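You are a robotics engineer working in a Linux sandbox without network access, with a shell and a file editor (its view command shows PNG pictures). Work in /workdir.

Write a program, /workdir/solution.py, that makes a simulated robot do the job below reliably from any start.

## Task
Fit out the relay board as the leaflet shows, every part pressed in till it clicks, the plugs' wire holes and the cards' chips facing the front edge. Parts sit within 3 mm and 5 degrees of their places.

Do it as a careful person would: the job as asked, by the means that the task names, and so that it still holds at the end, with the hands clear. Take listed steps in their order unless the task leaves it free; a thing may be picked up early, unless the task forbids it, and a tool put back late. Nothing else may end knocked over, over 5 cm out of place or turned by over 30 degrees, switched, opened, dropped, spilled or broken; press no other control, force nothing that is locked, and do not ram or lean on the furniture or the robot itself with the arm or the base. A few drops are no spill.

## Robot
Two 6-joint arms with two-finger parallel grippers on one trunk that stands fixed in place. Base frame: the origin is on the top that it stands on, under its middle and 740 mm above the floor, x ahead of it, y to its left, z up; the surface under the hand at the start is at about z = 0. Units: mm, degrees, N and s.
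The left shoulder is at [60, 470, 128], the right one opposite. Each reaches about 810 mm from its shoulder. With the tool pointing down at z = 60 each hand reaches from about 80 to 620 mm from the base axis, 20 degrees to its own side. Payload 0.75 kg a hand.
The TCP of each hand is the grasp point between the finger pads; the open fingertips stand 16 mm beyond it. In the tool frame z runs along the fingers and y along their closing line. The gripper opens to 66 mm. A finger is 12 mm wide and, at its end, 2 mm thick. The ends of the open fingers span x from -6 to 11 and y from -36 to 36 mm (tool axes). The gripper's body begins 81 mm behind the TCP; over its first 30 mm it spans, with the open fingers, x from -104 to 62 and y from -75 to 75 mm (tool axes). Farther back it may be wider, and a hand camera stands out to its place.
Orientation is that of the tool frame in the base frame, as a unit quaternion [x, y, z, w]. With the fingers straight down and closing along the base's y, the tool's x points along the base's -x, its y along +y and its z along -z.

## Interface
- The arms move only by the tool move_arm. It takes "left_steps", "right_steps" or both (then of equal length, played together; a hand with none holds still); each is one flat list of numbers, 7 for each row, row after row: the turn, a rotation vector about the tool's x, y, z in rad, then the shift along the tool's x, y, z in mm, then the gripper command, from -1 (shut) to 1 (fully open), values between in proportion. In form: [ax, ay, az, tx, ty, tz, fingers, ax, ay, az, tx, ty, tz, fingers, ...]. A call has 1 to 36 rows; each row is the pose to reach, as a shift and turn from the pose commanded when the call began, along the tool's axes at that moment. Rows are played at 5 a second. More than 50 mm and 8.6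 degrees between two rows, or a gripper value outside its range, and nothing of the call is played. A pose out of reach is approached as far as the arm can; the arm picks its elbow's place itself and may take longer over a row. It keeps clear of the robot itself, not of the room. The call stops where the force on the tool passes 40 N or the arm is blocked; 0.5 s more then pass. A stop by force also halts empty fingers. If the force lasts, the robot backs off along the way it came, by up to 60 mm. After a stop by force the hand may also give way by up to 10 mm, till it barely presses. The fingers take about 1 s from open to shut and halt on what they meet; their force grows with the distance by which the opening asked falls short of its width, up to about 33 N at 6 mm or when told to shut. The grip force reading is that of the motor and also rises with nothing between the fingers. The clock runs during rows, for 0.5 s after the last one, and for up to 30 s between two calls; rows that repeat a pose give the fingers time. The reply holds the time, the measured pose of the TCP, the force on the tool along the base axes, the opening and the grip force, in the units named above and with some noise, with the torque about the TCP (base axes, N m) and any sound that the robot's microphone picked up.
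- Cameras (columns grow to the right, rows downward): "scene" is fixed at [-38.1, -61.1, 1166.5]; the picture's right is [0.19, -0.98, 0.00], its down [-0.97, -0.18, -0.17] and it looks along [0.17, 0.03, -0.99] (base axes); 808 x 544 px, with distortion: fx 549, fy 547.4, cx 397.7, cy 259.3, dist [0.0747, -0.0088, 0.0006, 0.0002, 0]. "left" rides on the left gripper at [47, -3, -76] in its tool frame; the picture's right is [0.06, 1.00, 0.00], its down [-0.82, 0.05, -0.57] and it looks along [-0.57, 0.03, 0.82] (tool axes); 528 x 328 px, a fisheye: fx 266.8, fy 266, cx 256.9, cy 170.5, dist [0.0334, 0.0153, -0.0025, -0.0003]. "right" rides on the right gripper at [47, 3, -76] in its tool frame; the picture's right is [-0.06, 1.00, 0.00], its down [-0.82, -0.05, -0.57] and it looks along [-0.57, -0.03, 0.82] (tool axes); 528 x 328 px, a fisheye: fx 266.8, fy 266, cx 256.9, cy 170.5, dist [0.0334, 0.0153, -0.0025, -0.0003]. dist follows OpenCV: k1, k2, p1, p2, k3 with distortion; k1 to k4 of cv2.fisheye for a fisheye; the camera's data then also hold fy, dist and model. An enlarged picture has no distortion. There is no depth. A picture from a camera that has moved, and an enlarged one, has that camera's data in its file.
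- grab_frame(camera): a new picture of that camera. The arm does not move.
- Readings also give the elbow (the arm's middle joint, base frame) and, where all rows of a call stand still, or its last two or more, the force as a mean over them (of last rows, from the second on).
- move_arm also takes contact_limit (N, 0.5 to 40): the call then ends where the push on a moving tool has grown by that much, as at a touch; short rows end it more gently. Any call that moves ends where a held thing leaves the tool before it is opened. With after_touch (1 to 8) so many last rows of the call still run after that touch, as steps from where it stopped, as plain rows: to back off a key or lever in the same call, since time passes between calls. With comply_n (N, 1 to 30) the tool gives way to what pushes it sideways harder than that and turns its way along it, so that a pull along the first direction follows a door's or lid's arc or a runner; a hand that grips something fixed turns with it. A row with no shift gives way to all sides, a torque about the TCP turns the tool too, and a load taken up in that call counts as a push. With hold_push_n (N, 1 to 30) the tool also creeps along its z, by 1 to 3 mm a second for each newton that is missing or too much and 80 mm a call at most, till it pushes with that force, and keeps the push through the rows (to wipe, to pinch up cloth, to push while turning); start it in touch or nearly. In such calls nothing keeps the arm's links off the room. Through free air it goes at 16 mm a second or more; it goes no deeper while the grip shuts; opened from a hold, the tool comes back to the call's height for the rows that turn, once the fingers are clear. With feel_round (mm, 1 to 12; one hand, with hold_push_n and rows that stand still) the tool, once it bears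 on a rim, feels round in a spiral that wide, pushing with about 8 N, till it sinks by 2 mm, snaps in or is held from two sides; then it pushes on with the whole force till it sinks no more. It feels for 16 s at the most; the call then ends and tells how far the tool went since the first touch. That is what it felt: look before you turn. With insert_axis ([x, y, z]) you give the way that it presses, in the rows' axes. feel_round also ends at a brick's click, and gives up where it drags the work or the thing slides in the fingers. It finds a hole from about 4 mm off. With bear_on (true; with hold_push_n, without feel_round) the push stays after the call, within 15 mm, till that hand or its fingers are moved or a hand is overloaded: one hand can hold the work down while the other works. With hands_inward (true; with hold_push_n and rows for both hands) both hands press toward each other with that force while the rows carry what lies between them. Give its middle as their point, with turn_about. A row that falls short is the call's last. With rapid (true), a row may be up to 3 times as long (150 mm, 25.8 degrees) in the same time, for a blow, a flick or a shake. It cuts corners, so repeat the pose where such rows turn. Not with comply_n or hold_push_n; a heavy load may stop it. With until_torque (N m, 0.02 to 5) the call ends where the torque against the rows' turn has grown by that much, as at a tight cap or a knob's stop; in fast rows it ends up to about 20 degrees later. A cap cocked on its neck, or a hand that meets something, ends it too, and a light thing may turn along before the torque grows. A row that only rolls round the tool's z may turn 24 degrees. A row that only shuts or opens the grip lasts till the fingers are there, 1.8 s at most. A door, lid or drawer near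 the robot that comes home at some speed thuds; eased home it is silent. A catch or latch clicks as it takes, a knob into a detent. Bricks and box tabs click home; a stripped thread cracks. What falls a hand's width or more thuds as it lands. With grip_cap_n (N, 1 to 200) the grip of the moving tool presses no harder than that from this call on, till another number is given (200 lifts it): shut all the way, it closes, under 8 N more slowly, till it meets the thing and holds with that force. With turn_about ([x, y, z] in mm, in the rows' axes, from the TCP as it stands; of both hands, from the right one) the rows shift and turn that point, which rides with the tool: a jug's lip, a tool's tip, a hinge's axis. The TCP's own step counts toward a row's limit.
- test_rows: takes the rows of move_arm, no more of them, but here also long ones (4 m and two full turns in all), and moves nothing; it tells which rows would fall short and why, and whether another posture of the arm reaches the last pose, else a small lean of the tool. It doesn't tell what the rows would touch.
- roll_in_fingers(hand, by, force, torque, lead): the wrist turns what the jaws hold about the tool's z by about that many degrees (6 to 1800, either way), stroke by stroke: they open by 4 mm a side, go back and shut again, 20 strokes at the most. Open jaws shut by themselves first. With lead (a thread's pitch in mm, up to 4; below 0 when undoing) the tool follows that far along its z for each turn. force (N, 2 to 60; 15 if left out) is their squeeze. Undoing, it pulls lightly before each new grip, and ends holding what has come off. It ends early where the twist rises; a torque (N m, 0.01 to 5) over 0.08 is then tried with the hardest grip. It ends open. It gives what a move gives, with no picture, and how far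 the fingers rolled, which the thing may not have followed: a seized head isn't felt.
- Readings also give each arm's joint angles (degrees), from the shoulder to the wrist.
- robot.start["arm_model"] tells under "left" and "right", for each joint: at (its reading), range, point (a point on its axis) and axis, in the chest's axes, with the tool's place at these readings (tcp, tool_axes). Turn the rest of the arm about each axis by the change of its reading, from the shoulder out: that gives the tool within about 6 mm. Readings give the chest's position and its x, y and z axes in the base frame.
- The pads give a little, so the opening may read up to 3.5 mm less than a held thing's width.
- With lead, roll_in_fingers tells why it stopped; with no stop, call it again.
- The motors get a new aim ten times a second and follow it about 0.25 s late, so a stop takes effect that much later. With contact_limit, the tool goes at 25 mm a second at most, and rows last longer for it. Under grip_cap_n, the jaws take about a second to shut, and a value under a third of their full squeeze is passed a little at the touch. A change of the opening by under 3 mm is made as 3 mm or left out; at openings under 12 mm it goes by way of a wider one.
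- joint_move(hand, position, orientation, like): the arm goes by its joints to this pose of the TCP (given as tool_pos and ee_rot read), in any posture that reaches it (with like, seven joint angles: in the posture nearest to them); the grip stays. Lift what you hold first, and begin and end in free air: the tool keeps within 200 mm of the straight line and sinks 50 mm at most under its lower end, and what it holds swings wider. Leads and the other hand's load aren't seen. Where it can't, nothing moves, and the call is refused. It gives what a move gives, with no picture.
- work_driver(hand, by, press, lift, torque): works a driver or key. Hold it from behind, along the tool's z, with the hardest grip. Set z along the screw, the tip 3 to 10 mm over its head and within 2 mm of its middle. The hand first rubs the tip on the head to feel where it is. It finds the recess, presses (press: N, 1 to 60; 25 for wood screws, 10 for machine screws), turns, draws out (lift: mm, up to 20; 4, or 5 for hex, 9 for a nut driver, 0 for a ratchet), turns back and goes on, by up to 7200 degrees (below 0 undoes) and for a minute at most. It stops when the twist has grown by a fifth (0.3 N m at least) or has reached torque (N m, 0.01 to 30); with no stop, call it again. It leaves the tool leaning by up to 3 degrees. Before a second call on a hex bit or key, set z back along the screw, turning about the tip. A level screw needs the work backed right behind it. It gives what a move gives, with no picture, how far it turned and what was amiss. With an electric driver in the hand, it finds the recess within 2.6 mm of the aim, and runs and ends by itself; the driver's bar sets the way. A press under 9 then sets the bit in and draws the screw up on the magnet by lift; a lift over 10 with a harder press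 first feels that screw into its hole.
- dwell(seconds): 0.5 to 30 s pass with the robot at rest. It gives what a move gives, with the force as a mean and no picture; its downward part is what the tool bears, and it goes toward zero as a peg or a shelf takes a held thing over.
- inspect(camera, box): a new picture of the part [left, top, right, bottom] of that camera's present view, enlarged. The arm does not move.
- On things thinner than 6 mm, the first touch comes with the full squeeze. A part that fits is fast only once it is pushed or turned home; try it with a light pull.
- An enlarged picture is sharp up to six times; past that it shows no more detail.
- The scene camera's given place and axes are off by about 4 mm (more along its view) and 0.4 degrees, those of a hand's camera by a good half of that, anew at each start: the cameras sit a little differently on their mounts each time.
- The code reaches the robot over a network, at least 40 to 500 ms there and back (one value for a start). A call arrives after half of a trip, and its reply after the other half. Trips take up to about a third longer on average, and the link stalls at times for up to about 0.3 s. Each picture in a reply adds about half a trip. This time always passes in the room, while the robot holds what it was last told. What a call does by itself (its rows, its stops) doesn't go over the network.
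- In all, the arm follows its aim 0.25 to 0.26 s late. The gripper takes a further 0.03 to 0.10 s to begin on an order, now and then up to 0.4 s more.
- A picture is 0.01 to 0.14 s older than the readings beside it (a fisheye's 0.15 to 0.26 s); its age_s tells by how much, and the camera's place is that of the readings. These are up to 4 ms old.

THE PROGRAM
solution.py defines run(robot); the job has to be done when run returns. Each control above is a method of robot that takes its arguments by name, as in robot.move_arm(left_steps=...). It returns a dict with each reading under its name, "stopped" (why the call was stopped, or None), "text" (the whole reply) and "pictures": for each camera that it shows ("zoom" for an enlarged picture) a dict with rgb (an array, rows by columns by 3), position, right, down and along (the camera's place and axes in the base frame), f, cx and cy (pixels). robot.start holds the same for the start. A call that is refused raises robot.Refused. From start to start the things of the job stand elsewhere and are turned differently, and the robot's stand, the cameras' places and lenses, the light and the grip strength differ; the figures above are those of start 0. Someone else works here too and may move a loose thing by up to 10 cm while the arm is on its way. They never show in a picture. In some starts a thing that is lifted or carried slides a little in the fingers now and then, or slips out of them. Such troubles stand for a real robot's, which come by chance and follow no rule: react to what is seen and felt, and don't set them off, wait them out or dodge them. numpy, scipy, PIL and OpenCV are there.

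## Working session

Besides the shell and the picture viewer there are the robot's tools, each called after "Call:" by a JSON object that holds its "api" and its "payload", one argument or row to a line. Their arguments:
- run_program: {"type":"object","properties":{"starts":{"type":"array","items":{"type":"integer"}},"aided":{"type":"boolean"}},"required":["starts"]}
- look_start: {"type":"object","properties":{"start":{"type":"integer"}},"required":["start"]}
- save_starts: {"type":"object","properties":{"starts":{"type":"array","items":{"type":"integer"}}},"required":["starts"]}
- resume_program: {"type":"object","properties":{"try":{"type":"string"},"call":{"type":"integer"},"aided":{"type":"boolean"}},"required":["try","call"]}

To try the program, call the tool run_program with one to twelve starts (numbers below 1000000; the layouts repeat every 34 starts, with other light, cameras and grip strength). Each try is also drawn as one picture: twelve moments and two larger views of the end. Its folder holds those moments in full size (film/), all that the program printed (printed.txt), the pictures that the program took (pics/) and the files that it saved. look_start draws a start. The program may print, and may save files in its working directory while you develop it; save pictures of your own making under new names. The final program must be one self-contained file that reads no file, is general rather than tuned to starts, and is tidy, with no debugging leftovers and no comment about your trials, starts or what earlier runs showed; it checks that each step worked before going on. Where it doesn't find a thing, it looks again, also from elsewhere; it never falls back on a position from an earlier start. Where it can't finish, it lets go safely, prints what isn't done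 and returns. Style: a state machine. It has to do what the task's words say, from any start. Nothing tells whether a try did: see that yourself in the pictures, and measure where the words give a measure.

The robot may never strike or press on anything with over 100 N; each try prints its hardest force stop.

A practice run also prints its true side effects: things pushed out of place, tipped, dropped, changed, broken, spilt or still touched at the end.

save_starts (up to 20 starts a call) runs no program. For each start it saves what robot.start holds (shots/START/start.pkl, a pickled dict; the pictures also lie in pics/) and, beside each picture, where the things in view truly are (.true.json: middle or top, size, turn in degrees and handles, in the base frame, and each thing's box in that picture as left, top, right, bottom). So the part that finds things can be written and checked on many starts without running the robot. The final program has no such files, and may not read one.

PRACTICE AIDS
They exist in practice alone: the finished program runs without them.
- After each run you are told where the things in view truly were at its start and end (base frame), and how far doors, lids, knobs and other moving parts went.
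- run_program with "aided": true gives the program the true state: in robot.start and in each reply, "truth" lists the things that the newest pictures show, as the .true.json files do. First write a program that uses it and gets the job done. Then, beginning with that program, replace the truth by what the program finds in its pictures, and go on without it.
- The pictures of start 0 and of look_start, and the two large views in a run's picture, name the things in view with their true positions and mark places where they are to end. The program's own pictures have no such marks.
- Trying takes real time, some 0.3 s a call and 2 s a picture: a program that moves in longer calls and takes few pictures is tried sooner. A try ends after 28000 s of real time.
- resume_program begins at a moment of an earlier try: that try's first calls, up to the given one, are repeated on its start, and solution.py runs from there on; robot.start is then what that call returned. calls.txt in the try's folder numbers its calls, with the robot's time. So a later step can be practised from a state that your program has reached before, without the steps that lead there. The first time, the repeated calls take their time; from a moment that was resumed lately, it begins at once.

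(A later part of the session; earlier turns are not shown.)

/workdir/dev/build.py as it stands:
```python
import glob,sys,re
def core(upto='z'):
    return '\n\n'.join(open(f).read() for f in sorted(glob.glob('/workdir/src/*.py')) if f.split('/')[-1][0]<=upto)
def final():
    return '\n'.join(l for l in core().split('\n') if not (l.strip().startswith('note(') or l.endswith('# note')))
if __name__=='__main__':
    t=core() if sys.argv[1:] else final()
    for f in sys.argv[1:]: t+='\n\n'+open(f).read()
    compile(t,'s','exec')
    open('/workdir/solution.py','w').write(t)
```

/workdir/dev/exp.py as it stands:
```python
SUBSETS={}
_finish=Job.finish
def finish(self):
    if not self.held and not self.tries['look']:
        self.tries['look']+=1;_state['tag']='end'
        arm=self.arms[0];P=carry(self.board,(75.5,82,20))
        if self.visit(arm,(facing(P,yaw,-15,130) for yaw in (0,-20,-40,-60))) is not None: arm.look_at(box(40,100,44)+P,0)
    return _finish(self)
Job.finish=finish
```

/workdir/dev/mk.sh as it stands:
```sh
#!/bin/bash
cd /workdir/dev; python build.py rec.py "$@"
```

```bash
cd /workdir; sed -n 1,320p src/h_job.py
```

```text
# ---------------------------------------------------------------- the job

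CALIBRATION_VIEWS = ((0, 0, 0, 190), (55, 5, 10, 150), (-55, 5, -10, 150), (0, -25, 0, 130), (0, 25, 0, 170),
                     (100, 10, 0, 190), (-25, -10, 22, 230), (25, 0, -22, 120), (-100, 15, 0, 150))
SURVEY_VIEWS = ((500, 400, 0, -20), (470, 200, 0, -15), (370, 230, 0, 0), (270, 230, 0, 10), (160, 130, 0, 10),
                (60, 190, -20, 15), (0, 260, 20, 10), (130, 260, -90, 10), (230, 480, 0, 10), (360, 480, 0, 5),
                (170, 640, 45, 10))
OPEN_HAND = finger_points(66, 2.5)
LIGHT_PUSH, GRAZING_PUSH, SEATING_PUSH, FIRM_PUSH, HARDEST_PUSH = 5.0, 12.0, 16.0, 24.0, 35.0


def load(part, move):
    """Points over the fingers and the part between them, in the tool frame."""
    return np.vstack([finger_points(round(move.span), 2.5), carry(inverse(move.hold), surface_points(part.kind.corners, 12))])


class Job:
    """The state machine: each state does its step, checks it and names the next state."""

    def __init__(self, robot):
        self.robot = robot
        self.arms = [Arm(robot, name) for name in ("left", "right")]
        self.rng = np.random.default_rng(0)
        self.board = self.leaflet = None
        self.furniture = Room()
        self.loose, self.mounted = [], {}
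        self.tries = collections.Counter()
        self.parked = set()
        self.socket = self.part = self.move = None
        self.held = False

    def run(self):
        state = self.locate
        while state is not None:
            note('STATE', state.__name__)
            try:
                state = state()
            except (Stopped, self.robot.Refused):
                note('STOPPED', traceback.format_exc().split('\n')[-2])
                if state in (self.approach, self.grasp) and not self.held:
                    self.bar(self.move.arm, self.move.take(self.part))
                state = self.recover

    # ------------------------------------------------------------ moving about

    def room(self, without=None):
        room = Room(self.furniture.heights)
        for part in self.loose + list(self.mounted.values()):
            if part is not without:
                room.add(part.corners)
        return room

    def airspace(self, without=None):
        """The room as if the tallest part might stand anywhere."""
        room = self.room(without)
        np.maximum(room.heights, TALLEST_PART, out=room.heights)
        return room

    def way(self, arm, pose, onward=()):
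        """A clear way for the hand to a pose, from which it could also go on through the onward ones, or None."""
        stops = [arm.solve(stop) for stop in (pose, *onward)]
        if any(stop is None for stop in stops):
            return None
        laden = self.held and arm is self.move.arm
        room, points = (self.airspace(self.part), load(self.part, self.move)) if laden else (self.airspace(), OPEN_HAND)
        rest = [q for a, b in zip(stops, stops[1:]) for q in arm.line(a, b) or [b]]
        routes = itertools.islice(room.routes(arm, arm.aim, stops[0], points), 6)
        return next((path for path in routes if arm.passes(path, rest)), None)

    def take_turn(self, arm):
        """Gets the other arm out of this one's way."""
        for other in self.arms:
            if other is not arm:
                self.park(other)

    def travel(self, arm, pose, opening=None):
        self.take_turn(arm)
        self.follow(arm, self.way(arm, pose), opening)

    def follow(self, arm, path, opening):
        if path is None:
            raise Stopped("no clear way")
        self.parked.discard(arm)
        arm.glide(path, opening)

    def park(self, arm):
        if arm not in self.parked:
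            self.follow(arm, self.way(arm, facing((260, 480 * arm.side, 230), 0, 0)), FULL_OPENING)
            self.parked.add(arm)

    def overview(self):
        """A picture of the scene camera, with both hands out of its way."""
        for arm in self.arms:
            self.park(arm)
        picture = self.robot.grab_frame(camera="scene")["pictures"]["scene"]
        return View(picture, given_pose(picture))

    def visit(self, arm, poses):
        """Takes the open hand to the first of these poses that it can get to; gives that pose or None."""
        room = self.airspace()
        for pose in poses:
            if arm.solve(pose) is not None and room.free(pose, OPEN_HAND):
                self.take_turn(arm)
                path = self.way(arm, pose)
                if path is not None:
                    try:
                        self.follow(arm, path, FULL_OPENING)
                        return pose
                    except FellShort:
                        arm.anchor()
        return None

    # ------------------------------------------------------------ the board

    def furnish(self):
        """Maps what stands fixed: the robot, the bench's walls and bin, the board and the leaflet."""
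        self.furniture = room = Room()
        for corners in ROBOT_BODY + BASE_GUARDS:
            room.add(corners)
        for corners in [*HOLDER, *BENCH_BOUNDS, BIN, *(socket.housing().corners for socket in SOCKETS)]:
            room.add(carry(self.board, corners))
        for w in np.arange(0, LEAFLET_LENGTH, 12):
            room.add(carry(self.leaflet, box((w * 0.5 - 4, 250), LEAFLET_WIDTH + 16, (0, (w + 12) * 0.866))))

    def locate(self):
        """Finds the board and the leaflet roughly, from the scene camera."""
        for arm in self.arms:
            arm.anchor()
        for _ in range(3):
            view = self.overview()
            (self.board, board_match), (self.leaflet, leaflet_match) = find_board(view), find_leaflet(view)
            note('board', self.board[:2, 3], board_match, 'leaflet', self.leaflet[:2, 3], leaflet_match)
            if board_match > 0.4 and leaflet_match > 0.3:
                self.furnish()
                return self.calibrate
        return self.finish

    def calibrate(self):
        """Learns each arm's errors from pictures of its fingertips and of the board."""
        sights, rough = [], self.board
        for arm in self.arms:
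            view = arm.look((257, 150), 125)
            tips = measure_fingertips(view, arm.width)
            for yaw, tilt, roll, back in CALIBRATION_VIEWS:
                turn = turn_z(yaw - 30 * arm.side) @ turn_x(roll) @ facing((0, 0, 0), 0, tilt, back) @ shift(25)
                places = (carry(self.board, (-25, y * arm.side, 0)) for y in (30, 55, 80, 105))
                if self.visit(arm, (shift(*place) @ turn for place in places)) is None:
                    continue
                guess = self.board if arm.errors.any() else find_board(arm.look())[0]
                close = arm.look((257, 125), 125)
                edges = measure_board(close, guess)
                if edges is not None:
                    sights += [(arm, close, edges, False)] + [(arm, view, tips, True)] * 3 * (tips is not None)
                    tips = None
                    self.board, residual = calibrate(self.arms, self.board, sights)
                    note(arm.name, len(edges.points), f'{residual:.2f}', self.board[:2, 3], arm.errors)
            if sum(sight[0] is arm and not sight[3] for sight in sights) < 4:
                self.tries["calibrate"] += 1
                return self.calibrate if self.tries["calibrate"] < 3 else self.finish
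        self.leaflet = self.board @ inverse(rough) @ self.leaflet
        self.furnish()
        dump(kind='board', board=self.board, leaflet=self.leaflet)  # note
        return self.take_stock

    # ------------------------------------------------------------ finding parts

    def wanted(self):
        """How many parts of each kind are still to be fitted."""
        return collections.Counter(KINDS[socket.takes] for socket in SOCKETS if socket.name not in self.mounted)

    def missing(self):
        return self.wanted() - collections.Counter(part.kind for part in self.loose)

    def fixtures(self):
        """The things that a survey is to overlook."""
        board = carry(self.board, box(220, 334, (-BOARD_TOP, 12)))
        leaflet = leaflet_points(self.leaflet, (-218, 218), (-4, LEAFLET_LENGTH)).reshape(-1, 3)
        return [board, leaflet, *(part.corners for part in self.mounted.values()), *ROBOT_BODY[1:], *BASE_PLATES]

    def survey(self, arm, place, yaw, tilt):
        """A wide look at the table round a place, or None where the arm cannot get there."""
        poses = (facing(place, yaw + turn, tilt + lean, back) @ shift(-10)
                 for lean in (0, -15, 15, -30) for turn in (0, 40, -40, 90, -90) for back in (230, 170))
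        return None if self.visit(arm, poses) is None else Survey(arm.look(), self.fixtures())

    def follow_up(self, surveys, dismissed):
        """Examines the spots of these surveys that no known part accounts for, the plainest to see first."""
        spots = [spot for survey in surveys for spot in survey.spots]
        spots.sort(key=lambda spot: (spot[0] <= DARK) * 1000 + np.linalg.norm((spot[1] - spot[2])[:2]))
        for shade, place, eye in spots:
            ray = (place - eye) / np.linalg.norm(place - eye)
            known = [(part.middle, 0.6 * part.kind.size.max()) for part in self.loose] + [(point, 0) for point in dismissed]
            explained = any(np.linalg.norm(np.cross(point - eye, ray)) < max(size, 23) for point, size in known)
            on_bench = (np.abs(carry(inverse(self.board), place)[:2]) < WORK_AREA).all()
            on_bench &= self.furniture.at(self.furniture.heights, place) < 100
            wanted = any(SHADE[solid.colour] == shade for kind in self.missing() for solid in kind.solids)
            if on_bench and wanted and not explained:
                self.examine(place)
                dismissed.append(place)

    def take_stock(self):
        """Surveys each side of the table, and if need be all of it from above, and examines what lies there."""
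        dismissed = []
        jitter = 35 * min(self.tries["stock"], 2)
        for arm in self.arms[::-1]:
            surveys = []
            for x, y, yaw, tilt in SURVEY_VIEWS if self.missing() else ():
                place = np.array([x, y * arm.side, 0]) + jitter * self.rng.uniform(-1, 1, 3) * [1, 1, 0]
                place[1] = np.clip(place[1], self.board[1, 3] - 560, self.board[1, 3] + 560)
                survey = self.survey(arm, place, yaw * arm.side + jitter * self.rng.uniform(-1, 1), tilt)
                if survey is not None:
                    surveys.append(survey)
            self.follow_up(surveys, dismissed)
        if self.missing():
            self.follow_up([Survey(self.overview(), self.fixtures())], dismissed)
        self.tries["stock"] += 1
        note('missing', [k.name for k in self.missing()])
        return self.take_stock if self.missing() and self.tries["stock"] < 2 else self.choose

    def viewpoints(self, arm, place, part, taken):
        """Poses from which to see a part, unlike those taken: its ends if it lies, else its corners."""
        outward = heading(place - arm.shoulder[:3, 3])
        if part is None:
            angles = [(turn + outward, tilt) for tilt in (-15, 8) for turn in (0, 60, -60, 120, -120, 180)]
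        else:
            axis = heading(part.pose[:, 0 if abs(part.pose[2, 2]) > 0.9 else 2])
            turns = (40, 140, -40, -140) if abs(part.pose[2, 2]) > 0.9 else (18, -162, -25, 155, 50, -130, -50, 130)
            angles = [(axis + turn, tilt) for tilt in (-24, -10) for turn in turns]
            angles += [(outward + turn, 10) for turn in (0, 90, -90)]
        angles += [(outward + turn, tilt) for tilt in (-30, -42) for turn in (0, 35, -35)]
        for yaw, tilt in angles:
            for back in (95, 130):
                pose = facing(place, yaw, tilt, back)
                eye = carry(pose, arm.mount[:3, 3])
                if all(np.linalg.norm(eye - other) > 55 for other in taken):
                    yield pose

    def examine(self, place):
        """Looks at a place from several sides till it is sure what lies there; keeps and gives that part."""
        arms = sorted(self.arms, key=lambda arm: np.linalg.norm(place - arm.shoulder[:3, 3]) + 80 * (arm in self.parked))
        best, best_rating, readings, taken, blanks = None, 0.0, [], [], 0
        while len(taken) < 7 and blanks < 3:
            arm = next((arm for arm in arms if self.visit(arm, self.viewpoints(arm, place, best, taken)) is not None), None)
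            if arm is None:
                break
            view = arm.look_at(box(64, 64, 44) + place, 0)
            taken.append(view.pose[:3, 3])
            readings = Reader(view, place).read(self.wanted(), [part for part in readings[:3] if part.cover > 0.6])
            rating = rate(readings)
            note('read', place, f'{rating:.2f}', [(p.kind.name, int(p.score), round(p.fit, 2), round(p.cover, 2)) for p in readings[:2]])
            blanks += rating < 0.1 and best is None
            if rating > max(best_rating, 0.1):
                best, best_rating, place = readings[0], rating, readings[0].middle
            if rating >= 1:
                break
        if best_rating < 0.4:
            return None
        best.fresh, best.rating = True, best_rating
        self.loose = [part for part in self.loose if np.linalg.norm(part.middle - best.middle) > 12] + [best]
        alike = [part for part in self.loose if part.kind is best.kind]
        if len(alike) > self.wanted()[best.kind]:
            self.loose.remove(min(alike, key=lambda part: (part.rating, part is best, gap(part.pose, best.pose))))
        note('found', best.kind.name, best.middle, best.pose[:3, 2], heading(best.pose[:, 1]))
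        return best if best in self.loose else None

    def search(self):
        """The part is not where it was thought to be: looks at that place, then round it."""
        place = self.part.middle * [1, 1, 0] + [0, 0, 12]
        self.loose = [part for part in self.loose if part is not self.part]
        kind, dismissed = self.part.kind, []
        arm = min(self.arms, key=lambda arm: np.linalg.norm(place - arm.shoulder[:3, 3]))
        for offset in ((0, 0), (90, 0), (-90, 0), (0, 130), (0, -130)):
            survey = self.survey(arm, place + [*offset, 0], 0, 5)
            if survey is not None:
                self.follow_up([survey], dismissed)
            if kind not in self.missing():
                break
        return self.choose

    # ------------------------------------------------------------ one part at a time

    def choose(self):
        """Takes the next empty socket in the leaflet's order and plans the next move toward filling it."""
        todo = [socket for socket in SOCKETS if socket.name not in self.mounted and self.tries[socket.name] < 20]
        todo = only(todo, self.tries)  # note
        if not todo:
            return self.finish
        self.socket = todo[0]
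        self.tries[self.socket.name] += 1
        seat = self.board @ self.socket.seat()
        parts = sorted((part for part in self.loose if part.kind.name == self.socket.takes),
                       key=lambda part: (not part.upright, gap(part.pose, seat)))
        if not parts:
            self.tries[self.socket.name] += 4
            return self.take_stock
        parts = [part for part in parts if gap(part.pose, seat) < 5] or parts
        neighbours = sorted((part for part in self.loose if part not in parts and gap(part.pose, parts[0].pose) < 110),
                            key=lambda part: gap(part.pose, parts[0].pose))
        chores = [(part, Planner.carry_on) for part in self.loose if part not in parts and self.hemmed_in(part)]
        chores += [(part, Planner.next_move) for part in parts] + [(part, Planner.carry_on) for part in neighbours]
        for self.part, chore in chores:
            self.move = self.plan(chore)
            if self.move is not None:
                note('PLAN', self.socket.name, chore.__name__, self.part.kind.name, self.move.arm.name, self.move.inserts, f'{self.move.cost:.1f}', self.part.middle, self.move.target[:3, 3], 'tilt', [round(math.degrees(math.acos(min(1, -(p @ self.move.hold)[2, 2])))) for p in (self.part.pose, self.move.target)], self.move.span)
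                return self.approach
            self.part.roomy = True
        self.tries[self.socket.name] += 4
        for arm in self.arms:
            arm.barred.clear()
        if not parts[0].socketed:
            self.loose.remove(parts[0])
            self.examine(parts[0].middle)
        return self.choose

    def planner(self, part, room):
        """The planner for a part; it goes to the socket in hand, or else to the next one of its kind."""
        socket = next(socket for socket in (self.socket, *SOCKETS)
                      if socket.takes == part.kind.name and socket.name not in self.mounted)
        return Planner(self.arms, room, part, self.board @ socket.seat(), self.rng)
```

```bash
cd /workdir; sed -n 321,620p src/h_job.py; cat dev/rec.py; cat dev/pr.sh; cat dev/lg.sh
```

```text
    def hemmed_in(self, part):
        """Whether the parts that go on the board before this one would leave the hand no way to it."""
        if not part.roomy:
            room = Room(self.furniture.heights)
            for socket in itertools.takewhile(lambda socket: socket.takes != part.kind.name, SOCKETS):
                room.add(carry(self.board @ socket.seat(), KINDS[socket.takes].corners))
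            pickups = self.planner(part, room).pickups(part, SMALL_TILTS + LARGE_TILTS)
            part.roomy = next((move for move in pickups if move.cost < 12), None) is not None
        return not part.roomy

    def bar(self, arm, pose):
        """Keeps the planner from this pose of the tool."""
        q = arm.solve(pose)
        if q is not None:
            arm.barred.append(q)

    def plan(self, chore):
        """The planner's best move of which the robot allows every stretch, or None."""
        part, room = self.part, self.room(self.part)
        for _ in range(25):
            move = chore(self.planner(part, room))
            if move is None:
                break
            arm, take, put = move.arm, move.take(part), move.target @ move.hold
            lifted, hover = shift(z=LIFT) @ take, shift(z=LIFT) @ put
            self.take_turn(arm)
            if not self.held:
                arm.open_to(self.loose_grip(move, take))
            if not self.held and self.way(arm, take @ shift(z=-STAND_OFF), (take, lifted)) is None:
                self.bar(arm, take)
            elif self.way(arm, hover, (put, put @ shift(z=-STAND_OFF))) is None:
                self.bar(arm, put)
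            elif self.held or any(self.airspace(part).routes(arm, arm.solve(lifted), arm.solve(hover), load(part, move))):
                return move
            else:
                self.bar(arm, take if move.inserts else put)
            note('barred', arm.name, arm.barred[-1], part.middle, move.target[:3, 3])
        return None

    def approach(self):
        """Stands off the part and checks where it is."""
        part, move, arm = self.part, self.move, self.move.arm
        self.travel(arm, move.take(part) @ shift(z=-STAND_OFF), FULL_OPENING)
        if part.socketed:
            return self.grasp
        readings = Reader(arm.look_at(part.corners, 14), part.middle).read([part.kind], [part])
        same = next((reading for reading in readings if reading.like(part)), None)
        note('pre', [(p.like(part), int(p.score), round(p.fit, 2), round(p.cover, 2)) for p in readings[:3]], same and same.middle - part.middle)
        if same is not None and same.fit > 0.5 and same.score > readings[0].score - 25:
            moved = np.linalg.norm(same.middle - part.middle)
            part.pose = same.pose @ turn_z(180 * (same.pose[:3, 1] @ part.pose[:3, 1] < 0))
            return self.grasp if moved < 5 else self.choose
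        if part.fresh and part.doubted:
            return self.grasp
        self.loose.remove(part)
        found = self.examine(part.middle)
        if found is None:
            return self.search
        found.doubted = found.like(part) and np.linalg.norm(found.middle - part.middle) < 3
        return self.choose

    def grasp(self):
        """Goes in along the fingers, shuts them and lifts the part."""
        part, move, arm = self.part, self.move, self.move.arm
        tool = move.take(part)
        part.fresh, part.socketed, part.roomy = False, False, True
        arm.open_to(self.loose_grip(move, tool))
        arm.glide(arm.straight([tool @ shift(z=-48)], 10))
        arm.play(arm.straight([tool, tool, tool], 7))
        note('at grasp', carry(tool, FINGERTIP) - carry(arm.pose, FINGERTIP), arm.push)
        if arm.push > GRAZING_PUSH:
            arm.play(arm.straight([shift(z=rise) @ tool for rise in (5, 2, 2, 2)], 7))
            note('grazed', carry(tool, FINGERTIP) - carry(arm.pose, FINGERTIP), arm.push)
            if arm.push > GRAZING_PUSH:
                raise Stopped("the fingers have met something on their way in")
        arm.play([arm.aim] * 3, 0)
        note('width', arm.width, move.span, arm.reply[arm.name + '_grip_force'])
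        if not self.holding():
            raise Stopped("the fingers did not meet the part")
        self.held = True
        move.hold, move.twist = squeezed(part.kind, inverse(part.turned(move.twist).pose) @ arm.pose), 0
        arm.glide(arm.straight([shift(z=rise) @ tool for rise in (6, 12, LIFT)], 25))
        self.check_hold(part.kind.keyed)
        return self.insert if move.inserts else self.set_down

    def loose_grip(self, move, tool):
        """The opening at which the fingers pass both the part and its neighbours."""
        return move.breadth + 2 * (self.room(self.part).grip_gap(tool, move.breadth) or 2.5)

    def holding(self):
        return -4.5 < self.move.arm.width - self.move.span < 2.5

    def check_hold(self, front_too=False):
        """Measures how the part sits in the fingers, and if asked which way it faces; tells whether it could."""
        kind, move, arm = self.part.kind, self.move, self.move.arm
        if not self.holding():
            raise Stopped("the part is no longer in the fingers")
        view = arm.look_at(carry(arm.pose @ inverse(move.hold), kind.corners), 14)
        for socket in SOCKETS:
            if socket.colour == kind.solids[0].colour == MINT:
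                extent = box(*np.add(socket.size[:2], 5), (0, 27 if socket.name in self.mounted else 12))
                view.paint(view.blind, carry(self.board @ shift(socket.x, socket.y), extent), 1)
        dump(kind='hold', name=kind.name, hold=move.hold, n=view.n)  # note
        hold, fit = measure_hold(view, kind, move.hold)
        note('hold', kind.name, f'{fit:.2f}', step_of(inverse(hold) @ move.hold @ shift(*FINGERTIP))[:3] - FINGERTIP, step_of(inverse(hold) @ move.hold)[3:])
        if fit > 0.5:
            move.hold = hold
        if front_too and faces_away(view, kind, move.hold):
            move.hold = turn_z(180) @ move.hold
            raise Stopped("the part faces the other way")
        return fit > 0.5

    def let_go(self, tool):
        """Opens the fingers as far as there is room round this pose, and draws them back along their length."""
        arm = self.move.arm
        here = arm.pose
        arm.open_to(self.loose_grip(self.move, tool))
        self.held = False
        arm.play(arm.straight([here @ shift(z=-back) for back in (6, 13, 21, 30, 44, 60, STAND_OFF)]))

    def set_down(self):
        """Puts the part on the table, where it can be taken by a better hold or by the other hand."""
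        part, move, arm = self.part, self.move, self.move.arm
        self.travel(arm, shift(z=LIFT) @ move.target @ move.hold)
        self.check_hold()
        tool = shift(z=0.2) @ move.target @ move.hold
        arm.glide(arm.straight([shift(z=22) @ tool], 10))
        arm.play(arm.straight([tool, tool], 5))
        note('set', self.offset(), arm.push)
        if not self.holding():
            raise Stopped("the part is no longer in the fingers")
        part.pose = move.target
        arm.relax()
        self.let_go(tool)
        return self.choose

    def insert(self):
        """Brings the part's foot just over its socket."""
        move, arm, socket = self.move, self.move.arm, self.socket
        self.travel(arm, shift(z=max(socket.depth + 40, LIFT - 8)) @ move.target @ move.hold)
        if not self.check_hold():
            raise Stopped("the part has moved in the fingers")
        arm.glide(arm.straight([shift(z=socket.depth + 16) @ move.target @ move.hold], 10))
        note('hover', self.offset())
        return self.enter

    def offset(self):
        """Where the part in the fingers is, from its target."""
        return step_of(inverse(self.move.target) @ self.move.arm.pose @ inverse(self.move.hold))

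    def bear(self, force):
        """Pushes the part on down from where it is, keeping it upright; gives its height over its seat."""
        move = self.move
        x, y, height = self.offset()[:3]
        lower = min(height, max(height - 3, 1.5))
        move.arm.lean(move.target @ shift(x, y, lower) @ move.hold, inverse(move.hold)[:3, 3], force)
        note('press bear', force, self.offset(), move.arm.reply[move.arm.name + '_contact_force'], move.arm.width)
        return self.offset()[2]

    def push_home(self, most):
        """Pushes ever harder, up to this force, till the part clicks, then down onto its seat.

        Gives its height from before the fingers could slide on it."""
        arm, force = self.move.arm, 7
        height = sure_height = self.offset()[2]
        with contextlib.suppress(Stopped):
            while not arm.latched and force <= most and arm.push <= HARDEST_PUSH and height > -5:
                before, height = height, self.bear(force)
                sure_height = height if force < 20 else sure_height
                force += 4 * (height > before - 1)
            if arm.latched:
                self.bear(SEATING_PUSH)
        return sure_height

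    def enter(self):
        """Lowers the part into the mouth of its socket, and feels for that if it meets the rim."""
        move, arm, mouth = self.move, self.move.arm, self.socket.depth - 3
        arm.sounds.clear()
        arm.play(arm.straight([shift(z=mouth) @ move.target @ move.hold], 4))
        self.bear(LIGHT_PUSH)
        for _ in range(2):
            if not arm.latched and self.offset()[2] > mouth:
                if not arm.feel_in(3 + move.misses):
                    return self.withdraw
                note('press feel', self.offset(), arm.reply[arm.name + '_contact_force'], arm.width)
        return self.press if arm.latched or self.offset()[2] <= mouth else self.withdraw

    def press(self):
        """Pushes the part home. If it will not click it is set in anew, and at last left to the fingertips."""
        again = self.move.misses > 0
        height = self.push_home(HARDEST_PUSH if again else FIRM_PUSH)
        return self.release if self.move.arm.latched or again and height < 4 else self.withdraw

    def withdraw(self):
        """The part has not gone in: lifts it out, for another try or for a new hold."""
        move, arm = self.move, self.move.arm
        x, y, height = self.offset()[:3]
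        arm.play(arm.straight([move.target @ shift(x, y, max(height, 0) + rise) @ move.hold for rise in (4, 12, 24, 45)], 12))
        arm.anchor()
        move.misses += 1
        if move.misses > 2:
            raise Stopped("the part does not go into its socket")
        return self.insert

    def release(self):
        """Leaves the part in its socket, still pushing lightly as the fingers open."""
        part, move, arm = self.part, self.move, self.move.arm
        part.pose, part.socketed = move.target, True
        height = self.bear(LIGHT_PUSH + 2)
        if arm.push < -3:
            height = self.bear(GRAZING_PUSH)
        self.let_go(shift(z=height) @ move.target @ move.hold)
        arm.anchor()
        return self.confirm if arm.latched else self.poke

    def poke(self):
        """Presses with the fingertips on top of a part that stands in its socket but has not clicked."""
        self.move = move = next(iter(self.planner(self.part, self.room(self.part)).fits), self.move)
        arm, corner = move.arm, FINGERTIP + [np.clip(-40 * move.hold[2, 0], -5, 5), 0, 0]
        move.hold = pose_of(UP * self.part.kind.size[2], move.hold[:3, :3]) @ shift(*-corner)
        above = [shift(z=height) @ move.target @ move.hold for height in (40, 16, 3)]
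        self.travel(arm, above[0], max(move.span - 13, 0))
        arm.sounds.clear()
        arm.glide(arm.straight(above[1:2], 10))
        arm.play(arm.straight(above[2:], 4))
        self.push_home(HARDEST_PUSH)
        arm.play(arm.straight(above[::-1], 12))
        arm.anchor()
        return self.confirm if arm.latched else self.choose

    def confirm(self):
        """The part has clicked and has not been heard to come loose again: it counts as fitted."""
        self.loose.remove(self.part)
        self.mounted[self.socket.name] = self.part
        note('MOUNTED', self.socket.name)
        return self.choose

    # ------------------------------------------------------------ trouble and the end

    def recover(self):
        """Gets the hand clear after a stop; puts down what it still holds, or looks for what it lost."""
        self.tries["recover"] += 1
        if self.tries["recover"] > 30:
            return self.finish
        if self.held and not self.holding():
            self.held = False
            self.part.socketed = self.move.inserts and np.linalg.norm(self.offset()[:3]) < self.socket.depth + 10
            self.part.pose = self.move.target if self.part.socketed else self.move.arm.pose @ inverse(self.move.hold)
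        for arm in self.arms:
            if arm not in self.parked:
                if not self.held and arm.opening == 0:
                    arm.open_to(max(arm.width, self.move.span) + 8)
                goal = arm.raised(arm.aim, min(arm.pose[2, 3] + 60, 150))
                if goal is not None:
                    arm.glide(arm.line(arm.aim, goal, 10) or [arm.aim])
                arm.anchor()
        if self.move is None:
            return self.take_stock if all(arm.errors.any() for arm in self.arms) else self.locate
        if not self.held:
            return self.search if self.part in self.loose and not self.part.socketed else self.choose
        self.check_hold()
        self.part.pose = self.move.arm.pose @ inverse(self.move.hold)
        holding = replace(self.move, inserts=False, misses=0)
        move = self.plan(lambda planner: planner.carry_on([holding]))
        if move is None:
            return self.finish
        self.move = move
        return self.set_down

    def finish(self):
        """Puts down what a hand may still hold and takes both hands away."""
        if self.tries["finish"] < 3:
            self.tries["finish"] += 1
            if self.held:
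                arm = self.move.arm
                arm.touch_down(360, 12)
                self.let_go(arm.pose)
            for arm in self.arms:
                self.park(arm)
        return None


def run(robot):
    robot = Rec(robot)  # note
    job = Job(robot)
    job.run()
    left = [socket.name for socket in SOCKETS if socket.name not in job.mounted]
    print("Not fitted: " + ", ".join(left) if left else "All parts are in.")
    print('cpu', round(time.process_time()), 'clock', _state['clock'], 'calls', _state['n'])  # note
# ---- development recorder
import pickle, time, os, traceback
_out=open('rec.pkl','wb');_log=open('log.txt','w');_state=dict(n=0,clock=0,tag='')
def dump(**k): pickle.dump(k,_out);_out.flush()
def note(*a):
    with np.printoptions(precision=2,suppress=True,linewidth=250): print(f"[{_state['n']} {_state['clock']:.0f}]",*a,file=_log,flush=True)
def _pack(r):
    r=dict(r)
    if r.get('pictures'): r['pictures']={k:dict(p,rgb=cv2.imencode('.png',p['rgb'],[cv2.IMWRITE_PNG_COMPRESSION,1])[1]) for k,p in r['pictures'].items()}
    return r
class Rec:
    def __init__(s,robot): s._r=robot;s.start=robot.start;s.Refused=robot.Refused;dump(kind='start',r=_pack(robot.start))
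    def __getattr__(s,name):
        def call(**k):
            _state['n']+=1
            try: r=getattr(s._r,name)(**k)
            except s.Refused as e: note('REFUSED',name,e);dump(kind='refused',name=name,k=k,text=str(e));raise
            _state['clock']=r.get('clock',_state['clock']);_state['truth']=r.get('truth',_state.get('truth'))
            dump(kind='call',name=name,k=k,r=_pack(r),n=_state['n'])
            odd=[l for l in r.get('text','').split('\n') if l and not l.startswith(('clock','left_','right_','chest','left joints','right joints'))]
            odd=[l for l in odd if not l.startswith('stops so far')]
            if name in('move_arm','joint_move') and odd: note('TEXT',' | '.join(odd)[:500])
            return r
        return call
_look=Arm.look
def look(s,*a,**k):
    v=_look(s,*a,**k);v.n=_state['n']
    dump(kind='view',h=s.name,pose=v.pose,tool=v.tool,q=v.joints,width=s.width,errors=s.errors,n=v.n,tag=_state['tag']);return v
Arm.look=look
_play=Arm.play
def play(s,path,*a,**k):
    try: return _play(s,path,*a,**k)
    finally: dump(kind='play',h=s.name,path=np.array(path),cmd=s.joints_for(s.command),q=s.joints,drag=s.drag,lags=s.lags.copy(),pose=s.pose,n=_state['n'],tag=_state['tag'],F=s.reply[s.name+'_contact_force'],M=s.reply[s.name+'_moment'])
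Arm.play=play
_start=int(os.getcwd().split('start')[-1]) if 'start' in os.getcwd() else 0
SUBSETS={}
def only(todo,tries): return [s for s in todo if s.name in SUBSETS[_start].split() and tries[s.name]<5] if _start in SUBSETS else todo
#!/bin/bash
cd /workdir; for d in runs/$1_start*; do s=$(basename $d); echo == $s; dev/lg.sh $s | grep -E "missing|STOPPED|STATE search|barred|REFUSED" | cut -c1-170|head -30; dev/lg.sh $s | grep -E "press |MOUNTED|withdraw|heard|STATE poke" | python3 -c "
import sys,re
o=[];ok=[]
for l in sys.stdin:
    m=re.search(r'press (bear [\d.]+|feel) \[ ?(\S+) +(\S+) +(\S+)',l)
    if m:o.append(f\"{m[1].replace('bear ','').replace('.0','')}:{float(m[4]):.1f}\"+(f'({float(m[2]):.1f},{float(m[3]):.1f})' if len(o)==0 or m[1]=='feel' or o[-1]=='W' else ''));z=float(m[4])
    elif 'snap' in l:o.append('*')
    elif 'pop' in l:o.append('POP')
    elif 'withdraw' in l:o.append('W')
    elif 'poke' in l:o.append('POKE')
    elif 'MOUNTED' in l:
        if 'W' in o or 'POP' in o or 'POKE' in o or len(o)>10 or abs(z)>3:print(l.split()[-1],' '.join(o))
        else:ok.append(l.split()[-1])
        o=[]
print('plain:',*ok);print(*o)
"; done
#!/bin/bash
sed 's/np.float64//g; s/np\.True_/T/g; s/np\.False_/F/g; s/  */ /g; s/\[ /[/g' /workdir/runs/$1/log.txt
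```

```bash
cd /workdir; dev/mk.sh exp.py; wc -l solution.py
```

```text
2102 solution.py
```

Call:
{"api": "run_program", "payload": {
  "starts": [206,187,155,157,158,159]
}}

```text
start 206: the program ran to its end; ended at 1633 s after 1150 calls; force stops 0; side effects: none; picture: runs/022_start206/film.png
truly, at the start (base frame, mm): blue relay middle [159.0, 200.0, 17.0], turned -121.0 degrees; orange relay middle [307.0, 244.0, 17.0], turned -79.0 degrees; orange relay middle [179.0, 365.0, 17.0], turned -93.0 degrees; blue relay middle [345.0, 496.0, 11.0], turned 164.0 degrees; pink fuse middle [109.0, 143.0, 7.0], turned 39.0 degrees; green fuse middle [69.0, 59.0, 7.0], turned -86.0 degrees; red fuse middle [387.0, 251.0, 7.0], turned 109.0 degrees; yellow fuse middle [133.0, 372.0, 7.0], turned -105.0 degrees; three-way terminal plug middle [318.0, -205.0, 13.0], turned -48.0 degrees; five-way terminal plug middle [284.0, -523.0, 9.0], turned 178.0 degrees; two-way terminal plug middle [187.0, -232.0, 13.0], turned -59.0 degrees; four-way terminal plug middle [99.0, -259.0, 9.0], turned -30.0 degrees; green control card middle [264.0, -216.0, 23.0], turned -73.0 degrees; blue network card middle [321.0, -305.0, 5.0], turned 108.0 degrees; silver converter middle [131.0, -97.0, 10.0], turned -14.0 degrees; heat sink middle [441.0, -2.0, 12.0], turned 96.0 degrees
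truly, at the end (base frame, mm): blue relay middle [332.0, 116.0, 43.0], turned 90.0 degrees; orange relay middle [332.0, 61.0, 43.0], turned -90.0 degrees; orange relay middle [332.0, 6.0, 43.0], turned 90.0 degrees; blue relay middle [332.0, -49.0, 43.0], turned 90.0 degrees; pink fuse middle [282.0, 116.0, 39.0], turned 90.0 degrees; green fuse middle [282.0, 61.0, 39.0], turned 90.0 degrees; red fuse middle [282.0, 6.0, 39.0], turned 90.0 degrees; yellow fuse middle [282.0, -49.0, 39.0], turned 90.0 degrees; three-way terminal plug middle [232.0, 116.0, 38.0], turned -90.0 degrees; five-way terminal plug middle [232.0, 61.0, 38.0], turned -90.0 degrees; two-way terminal plug middle [232.0, 6.0, 38.0], turned -90.0 degrees; four-way terminal plug middle [232.0, -49.0, 38.0], turned -90.0 degrees; green control card middle [363.0, -108.0, 49.0], turned -90.0 degrees; blue network card middle [288.0, -108.0, 49.0], turned -90.0 degrees; silver converter middle [383.0, -25.0, 35.0], turned -90.0 degrees; heat sink middle [383.0, 52.0, 41.0], turned 90.0 degrees
All parts are in.
cpu 81 clock 1632.5 calls 1150

start 187: the program ran to its end; ended at 1796 s after 1081 calls; force stops 1, the hardest at 40 N; side effects: none; picture: runs/022_start187/film.png
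truly, at the start (base frame, mm): blue relay middle [239.0, 344.0, 17.0], turned -101.0 degrees; orange relay middle [369.0, 359.0, 17.0], turned -64.0 degrees; orange relay middle [166.0, 328.0, 11.0], turned 118.0 degrees; blue relay middle [408.0, 439.0, 17.0], turned -88.0 degrees; pink fuse middle [315.0, 292.0, 7.0], turned 143.0 degrees; green fuse middle [102.0, 240.0, 7.0], turned 40.0 degrees; red fuse middle [173.0, 258.0, 7.0], turned -5.0 degrees; yellow fuse middle [169.0, 202.0, 7.0], turned -166.0 degrees; three-way terminal plug middle [147.0, -81.0, 13.0], turned -49.0 degrees; five-way terminal plug middle [204.0, -403.0, 9.0], turned -97.0 degrees; two-way terminal plug middle [92.0, 26.0, 13.0], turned -67.0 degrees; four-way terminal plug middle [253.0, -223.0, 13.0], turned -137.0 degrees; green control card middle [274.0, -137.0, 5.0], turned -112.0 degrees; blue network card middle [319.0, -241.0, 23.0], turned -68.0 degrees; silver converter middle [111.0, -225.0, 10.0], turned -135.0 degrees; heat sink middle [159.0, 119.0, 12.0], turned 120.0 degrees
truly, at the end (base frame, mm): blue relay middle [332.0, 216.0, 43.0], turned 90.0 degrees; orange relay middle [332.0, 161.0, 43.0], turned -90.0 degrees; orange relay middle [332.0, 106.0, 43.0], turned 90.0 degrees; blue relay middle [332.0, 51.0, 43.0], turned -90.0 degrees; pink fuse middle [282.0, 216.0, 39.0], turned 90.0 degrees; green fuse middle [282.0, 161.0, 39.0], turned 90.0 degrees; red fuse middle [282.0, 106.0, 39.0], turned 90.0 degrees; yellow fuse middle [282.0, 51.0, 39.0], turned 90.0 degrees; three-way terminal plug middle [232.0, 216.0, 38.0], turned -90.0 degrees; five-way terminal plug middle [232.0, 161.0, 38.0], turned -90.0 degrees; two-way terminal plug middle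 [232.0, 106.0, 38.0], turned -90.0 degrees; four-way terminal plug middle [232.0, 51.0, 38.0], turned -90.0 degrees; green control card middle [363.0, -8.0, 49.0], turned -90.0 degrees; blue network card middle [288.0, -8.0, 49.0], turned -90.0 degrees; silver converter middle [383.0, 75.0, 35.0], turned 90.0 degrees; heat sink middle [383.0, 212.0, 41.0], turned 90.0 degrees
All parts are in.
cpu 69 clock 1796.1 calls 1081

start 155: the program ran to its end; ended at 1978 s after 1284 calls; force stops 2, the hardest at 41 N; side effects: none; picture: runs/022_start155/film.png
truly, at the start (base frame, mm): blue relay middle [266.0, 313.0, 11.0], turned -39.0 degrees; orange relay middle [402.0, 346.0, 11.0], turned -11.0 degrees; orange relay middle [262.0, 487.0, 17.0], turned -98.0 degrees; blue relay middle [415.0, 605.0, 11.0], turned 59.0 degrees; pink fuse middle [285.0, 559.0, 7.0], turned 62.0 degrees; green fuse middle [160.0, 194.0, 7.0], turned 148.0 degrees; red fuse middle [248.0, 434.0, 7.0], turned 79.0 degrees; yellow fuse middle [407.0, 281.0, 7.0], turned -99.0 degrees; three-way terminal plug middle [295.0, -207.0, 13.0], turned -48.0 degrees; five-way terminal plug middle [133.0, -348.0, 9.0], turned -160.0 degrees; two-way terminal plug middle [149.0, -27.0, 8.0], turned -103.0 degrees; four-way terminal plug middle [216.0, -221.0, 13.0], turned -140.0 degrees; green control card middle [303.0, -136.0, 5.0], turned 146.0 degrees; blue network card middle [162.0, -120.0, 23.0], turned -102.0 degrees; silver converter middle [459.0, 41.0, 10.0], turned 45.0 degrees; heat sink middle [158.0, 75.0, 12.0], turned -44.0 degrees
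truly, at the end (base frame, mm): blue relay middle [332.0, 216.0, 43.0], turned 90.0 degrees; orange relay middle [332.0, 106.0, 43.0], turned 90.0 degrees; orange relay middle [332.0, 161.0, 43.0], turned 90.0 degrees; blue relay middle [332.0, 51.0, 43.0], turned 90.0 degrees; pink fuse middle [282.0, 216.0, 39.0], turned 90.0 degrees; green fuse middle [282.0, 161.0, 39.0], turned 90.0 degrees; red fuse middle [282.0, 106.0, 39.0], turned 90.0 degrees; yellow fuse middle [282.0, 51.0, 39.0], turned 89.0 degrees; three-way terminal plug middle [232.0, 216.0, 38.0], turned -90.0 degrees; five-way terminal plug middle [232.0, 161.0, 38.0], turned -90.0 degrees; two-way terminal plug middle [232.0, 106.0, 38.0], turned -90.0 degrees; four-way terminal plug middle [232.0, 51.0, 38.0], turned -90.0 degrees; green control card middle [363.0, -8.0, 49.0], turned -90.0 degrees; blue network card middle [288.0, -8.0, 49.0], turned -90.0 degrees; silver converter middle [383.0, 75.0, 35.0], turned -90.0 degrees; heat sink middle [383.0, 152.0, 41.0], turned 90.0 degrees
All parts are in.
cpu 81 clock 1978.0 calls 1284

start 157: the program ran to its end; ended at 2352 s after 1229 calls; force stops 0; side effects: none; picture: runs/022_start157/film.png
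truly, at the start (base frame, mm): blue relay middle [201.0, 116.0, 17.0], turned -76.0 degrees; orange relay middle [272.0, 134.0, 17.0], turned -81.0 degrees; orange relay middle [170.0, 283.0, 11.0], turned -6.0 degrees; blue relay middle [233.0, 231.0, 17.0], turned -109.0 degrees; pink fuse middle [204.0, 425.0, 7.0], turned -85.0 degrees; green fuse middle [347.0, 170.0, 7.0], turned -133.0 degrees; red fuse middle [366.0, 233.0, 7.0], turned 36.0 degrees; yellow fuse middle [495.0, 156.0, 7.0], turned -2.0 degrees; three-way terminal plug middle [125.0, -325.0, 13.0], turned -101.0 degrees; five-way terminal plug middle [181.0, -602.0, 9.0], turned 43.0 degrees; two-way terminal plug middle [232.0, -366.0, 13.0], turned -97.0 degrees; four-way terminal plug middle [297.0, -328.0, 9.0], turned 96.0 degrees; green control card middle [130.0, -257.0, 5.0], turned -64.0 degrees; blue network card middle [293.0, -431.0, 23.0], turned -56.0 degrees; silver converter middle [373.0, -395.0, 10.0], turned 45.0 degrees; heat sink middle [439.0, -18.0, 12.0], turned -22.0 degrees
truly, at the end (base frame, mm): blue relay middle [332.0, 16.0, 43.0], turned -90.0 degrees; orange relay middle [332.0, -39.0, 43.0], turned -90.0 degrees; orange relay middle [332.0, -94.0, 43.0], turned -90.0 degrees; blue relay middle [332.0, -149.0, 43.0], turned 90.0 degrees; pink fuse middle [282.0, 16.0, 39.0], turned 90.0 degrees; green fuse middle [282.0, -39.0, 39.0], turned -90.0 degrees; red fuse middle [282.0, -94.0, 39.0], turned 90.0 degrees; yellow fuse middle [282.0, -149.0, 39.0], turned -90.0 degrees; three-way terminal plug middle [232.0, 16.0, 38.0], turned -90.0 degrees; five-way terminal plug middle [232.0, -39.0, 38.0], turned -90.0 degrees; two-way terminal plug middle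 [232.0, -94.0, 38.0], turned -90.0 degrees; four-way terminal plug middle [232.0, -149.0, 38.0], turned -90.0 degrees; green control card middle [363.0, -208.0, 49.0], turned -90.0 degrees; blue network card middle [288.0, -208.0, 49.0], turned -90.0 degrees; silver converter middle [383.0, -125.0, 35.0], turned -90.0 degrees; heat sink middle [383.0, 12.0, 41.0], turned -90.0 degrees
All parts are in.
cpu 86 clock 2351.4 calls 1229

start 158: the program ran to its end; ended at 1921 s after 1204 calls; force stops 0; side effects: none; picture: runs/022_start158/film.png
truly, at the start (base frame, mm): blue relay middle [393.0, 152.0, 17.0], turned -50.0 degrees; orange relay middle [283.0, 171.0, 17.0], turned -109.0 degrees; orange relay middle [232.0, 240.0, 17.0], turned -83.0 degrees; blue relay middle [276.0, 322.0, 11.0], turned -8.0 degrees; pink fuse middle [349.0, 93.0, 7.0], turned -134.0 degrees; green fuse middle [148.0, -111.0, 7.0], turned 8.0 degrees; red fuse middle [436.0, 346.0, 7.0], turned 176.0 degrees; yellow fuse middle [439.0, 186.0, 7.0], turned 29.0 degrees; three-way terminal plug middle [254.0, -389.0, 13.0], turned -103.0 degrees; five-way terminal plug middle [316.0, -539.0, 9.0], turned 62.0 degrees; two-way terminal plug middle [194.0, -366.0, 8.0], turned -29.0 degrees; four-way terminal plug middle [246.0, -465.0, 9.0], turned -172.0 degrees; green control card middle [297.0, -312.0, 5.0], turned -55.0 degrees; blue network card middle [388.0, -317.0, 23.0], turned -56.0 degrees; silver converter middle [1.0, -222.0, 10.0], turned -132.0 degrees; heat sink middle [163.0, 104.0, 12.0], turned 13.0 degrees
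truly, at the end (base frame, mm): blue relay middle [332.0, 16.0, 43.0], turned -90.0 degrees; orange relay middle [332.0, -39.0, 43.0], turned 90.0 degrees; orange relay middle [332.0, -94.0, 43.0], turned 90.0 degrees; blue relay middle [332.0, -149.0, 43.0], turned -90.0 degrees; pink fuse middle [282.0, 16.0, 39.0], turned 90.0 degrees; green fuse middle [282.0, -39.0, 39.0], turned 90.0 degrees; red fuse middle [282.0, -94.0, 39.0], turned 89.0 degrees; yellow fuse middle [282.0, -149.0, 39.0], turned -90.0 degrees; three-way terminal plug middle [232.0, 16.0, 38.0], turned -90.0 degrees; five-way terminal plug middle [232.0, -39.0, 38.0], turned -90.0 degrees; two-way terminal plug middle [232.0, -94.0, 38.0], turned -90.0 degrees; four-way terminal plug middle [232.0, -149.0, 38.0], turned -90.0 degrees; green control card middle [363.0, -208.0, 49.0], turned -90.0 degrees; blue network card middle [288.0, -208.0, 49.0], turned -90.0 degrees; silver converter middle [383.0, -125.0, 35.0], turned 90.0 degrees; heat sink middle [383.0, 12.0, 41.0], turned 90.0 degrees
All parts are in.
cpu 81 clock 1920.4 calls 1204

start 159: the program ran to its end; ended at 1664 s after 1096 calls; force stops 0; side effects: none; picture: runs/022_start159/film.png
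truly, at the start (base frame, mm): blue relay middle [230.0, 201.0, 17.0], turned -86.0 degrees; orange relay middle [314.0, 286.0, 17.0], turned -70.0 degrees; orange relay middle [278.0, 336.0, 17.0], turned -111.0 degrees; blue relay middle [221.0, 387.0, 11.0], turned 14.0 degrees; pink fuse middle [215.0, 281.0, 7.0], turned 14.0 degrees; green fuse middle [119.0, 12.0, 7.0], turned -156.0 degrees; red fuse middle [326.0, 204.0, 7.0], turned 99.0 degrees; yellow fuse middle [438.0, 191.0, 7.0], turned -114.0 degrees; three-way terminal plug middle [135.0, -205.0, 13.0], turned -111.0 degrees; five-way terminal plug middle [282.0, -378.0, 9.0], turned 105.0 degrees; two-way terminal plug middle [91.0, -115.0, 13.0], turned -72.0 degrees; four-way terminal plug middle [99.0, -318.0, 13.0], turned -133.0 degrees; green control card middle [270.0, -273.0, 23.0], turned -64.0 degrees; blue network card middle [373.0, -231.0, 23.0], turned -111.0 degrees; silver converter middle [399.0, -419.0, 10.0], turned 109.0 degrees; heat sink middle [463.0, 361.0, 12.0], turned -94.0 degrees
truly, at the end (base frame, mm): blue relay middle [332.0, 116.0, 43.0], turned -90.0 degrees; orange relay middle [332.0, 61.0, 43.0], turned -90.0 degrees; orange relay middle [332.0, 6.0, 43.0], turned 90.0 degrees; blue relay middle [332.0, -49.0, 43.0], turned 90.0 degrees; pink fuse middle [282.0, 116.0, 39.0], turned 90.0 degrees; green fuse middle [282.0, 61.0, 39.0], turned -89.0 degrees; red fuse middle [282.0, 6.0, 39.0], turned 90.0 degrees; yellow fuse middle [282.0, -49.0, 39.0], turned 90.0 degrees; three-way terminal plug middle [232.0, 116.0, 38.0], turned -90.0 degrees; five-way terminal plug middle [232.0, 61.0, 38.0], turned -90.0 degrees; two-way terminal plug middle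 [232.0, 6.0, 38.0], turned -90.0 degrees; four-way terminal plug middle [232.0, -49.0, 38.0], turned -90.0 degrees; green control card middle [363.0, -108.0, 49.0], turned -90.0 degrees; blue network card middle [288.0, -108.0, 49.0], turned -90.0 degrees; silver converter middle [383.0, -25.0, 35.0], turned -90.0 degrees; heat sink middle [383.0, 52.0, 41.0], turned 90.0 degrees
All parts are in.
cpu 67 clock 1663.9 calls 1096
```

```bash
cd /workdir; dev/pr.sh 022
```

```text
== 022_start155
[259 366] missing []
[1094 1663] STOPPED <run_path>.FellShort: the arm fell short
[1252 1915] STOPPED <run_path>.FellShort: the arm fell short
X2 5:6.2(0.5,-0.0) feel:3.2(0.6,3.4) 7:3.1 11:3.0 15:3.0 19:3.0 23:2.7 W 5:2.8(0.6,2.0) 7:2.4 11:2.4 15:2.2 19:1.8 23:1.3 27:1.2 31:1.0 7:-1.5 5:3.9 7:3.4 11:3.4 15:3.1 19:2.9 23:-0.6 23:-0.6 W 5:3.2(-0.8,0.5) 7:1.7 7:1.7 11:1.5 15:1.1 19:1.1 23:1.1 27:1.1 7:1.1 POKE 7:2.4 * 7:1.4 16:0.0
X4 5:4.8(0.8,-0.2) 7:2.8 7:2.8 11:2.7 * 15:-0.7 16:-0.8 7:-0.6 12:-0.7 POP 5:6.3 * feel:-0.8(0.2,0.7) 16:-0.8 7:-0.9
plain: Q1 Q2 DC-DC K2 K3 K1 K4 CONTROL NETWORK F1 F2 F3 F4 X1 X3

== 022_start157
[262 460] missing []
[275 487] STOPPED <run_path>.Stopped: the fingers did not meet the part
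[278 494] STATE search
[528 971] STOPPED <run_path>.FellShort: the arm fell short
K2 5:2.3(-0.1,0.1) 7:2.2 11:2.1 * 15:1.1 16:1.0 7:1.1 12:1.1 POP 5:1.7 7:1.6 11:1.6 * 15:0.3 16:0.3 7:0.4 12:0.3
F2 5:11.8(-0.1,0.3) feel:8.8(-3.1,0.2) feel:8.6(-3.8,0.0) W 5:6.8(-0.4,0.4) * feel:0.4(-0.6,0.3) 16:0.3 7:0.5
plain: Q1 Q2 DC-DC K3 K1 K4 CONTROL NETWORK F1 F3 F4 X1 X2 X3 X4

== 022_start158
[232 331] missing []
[285 424] STOPPED <run_path>.FellShort: the arm fell short
[582 904] STOPPED <run_path>.Stopped: the fingers did not meet the part
[585 909] STATE search
Q1 5:13.5(0.3,-0.9) 7:6.5 7:1.0 7:0.9 11:0.8 * 15:-0.4 16:-0.5 7:-0.1 12:-0.4 POP 5:13.9 7:4.6 7:1.8 7:1.9 11:1.7 * 15:0.7 16:0.7 7:1.0 12:0.7
plain: Q2 DC-DC K2 K3 K1 K4 CONTROL NETWORK F1 F2 F3 F4 X1 X2 X3 X4

== 022_start159
[268 359] missing []
[508 734] STOPPED <run_path>.FellShort: the arm fell short
[613 890] STOPPED <run_path>.FellShort: the arm fell short
Q1 5:17.5(-0.1,-0.5) 7:11.1 7:4.8 7:0.8 7:0.7 11:0.7 15:0.5 * 19:-0.1 16:-0.1 7:0.1
K3 5:2.0(0.0,-0.7) 7:2.0 * 11:0.8 16:0.8 7:1.0 12:0.8 POP 5:2.0 7:1.8 11:1.8 * 15:0.7 16:0.7 7:0.8 12:0.7
K4 5:2.4(-0.7,-0.8) 7:2.0 11:1.9 * 15:1.1 16:1.0 7:1.2 12:1.0 POP 5:5.5 feel:1.4(-0.3,-1.1) 7:1.4 11:1.2 * 15:0.3 16:0.3 7:0.2
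plain: Q2 DC-DC K2 K1 CONTROL NETWORK F1 F2 F3 F4 X1 X2 X3 X4

== 022_start187
[234 347] missing []
[517 807] STOPPED <run_path>.FellShort: the arm fell short
[542 844] STOPPED <run_path>.Stopped: stopped in row 1 (left hand): the force on the tool passed its limit at 40 N (the readings are from after the stop); the commanded p
[986 1615] STOPPED <run_path>.Stopped: out of reach
Q2 5:15.4(-0.5,0.7) 7:9.1 7:3.0 7:1.8 7:1.8 11:1.6 * 15:0.7 16:0.7 7:0.8 12:0.7
K4 5:2.5(0.2,0.6) 7:2.5 11:2.4 * 15:1.4 16:1.4 7:1.6 12:1.4 POP 5:2.6 7:2.5 11:2.4 * 15:1.6 16:1.5 7:1.7 12:1.6 POP 5:2.7 7:2.5 11:2.5 * 15:1.4 16:1.4 7:1.6 12:1.4
X2 5:8.7(3.0,0.8) feel:8.3(4.7,-1.5) feel:7.8(7.9,6.2) W 5:5.8(0.3,0.4) * feel:0.8(0.3,0.9) 16:-0.1 7:0.1
plain: Q1 DC-DC K2 K3 K1 CONTROL NETWORK F1 F2 F3 F4 X1 X3 X4

== 022_start206
[276 363] missing []
[840 1193] barred left [-34.07 3.38 142.28 -7.67 70.78 -12.18] [136.9 368.47 6.55] [240. 280. 0.]
[846 1193] barred left [-35.25 -0.81 144.72 -7.11 67.48 -13.68] [136.9 368.47 6.55] [226.94 257.49 6.55]
[852 1193] barred left [-37.3 -6.73 148.21 -6.05 62.85 -16.35] [136.9 368.47 6.55] [187.1 256.76 6.55]
[858 1193] barred left [-37.86 -8.13 149.02 -6.24 63.37 163.15] [136.9 368.47 6.55] [167.96 234.34 6.55]
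[865 1205] barred left [-40.66 3.31 142.4 -4.36 71.27 -8.91] [136.9 368.47 6.55] [260. 320. 0.]
[872 1207] barred left [-46.63 3.97 141.47 -0.63 71.94 -5.29] [136.9 368.47 6.55] [240. 300. 0.]
Q1 5:18.9(0.1,0.1) 7:13.3 7:7.6 7:2.1 7:1.9 11:1.8 15:1.7 * 19:0.9 16:0.8 7:0.7 12:0.9
plain: Q2 DC-DC K2 K3 K1 K4 CONTROL NETWORK F1 F2 F3 F4 X1 X2 X3 X4
```

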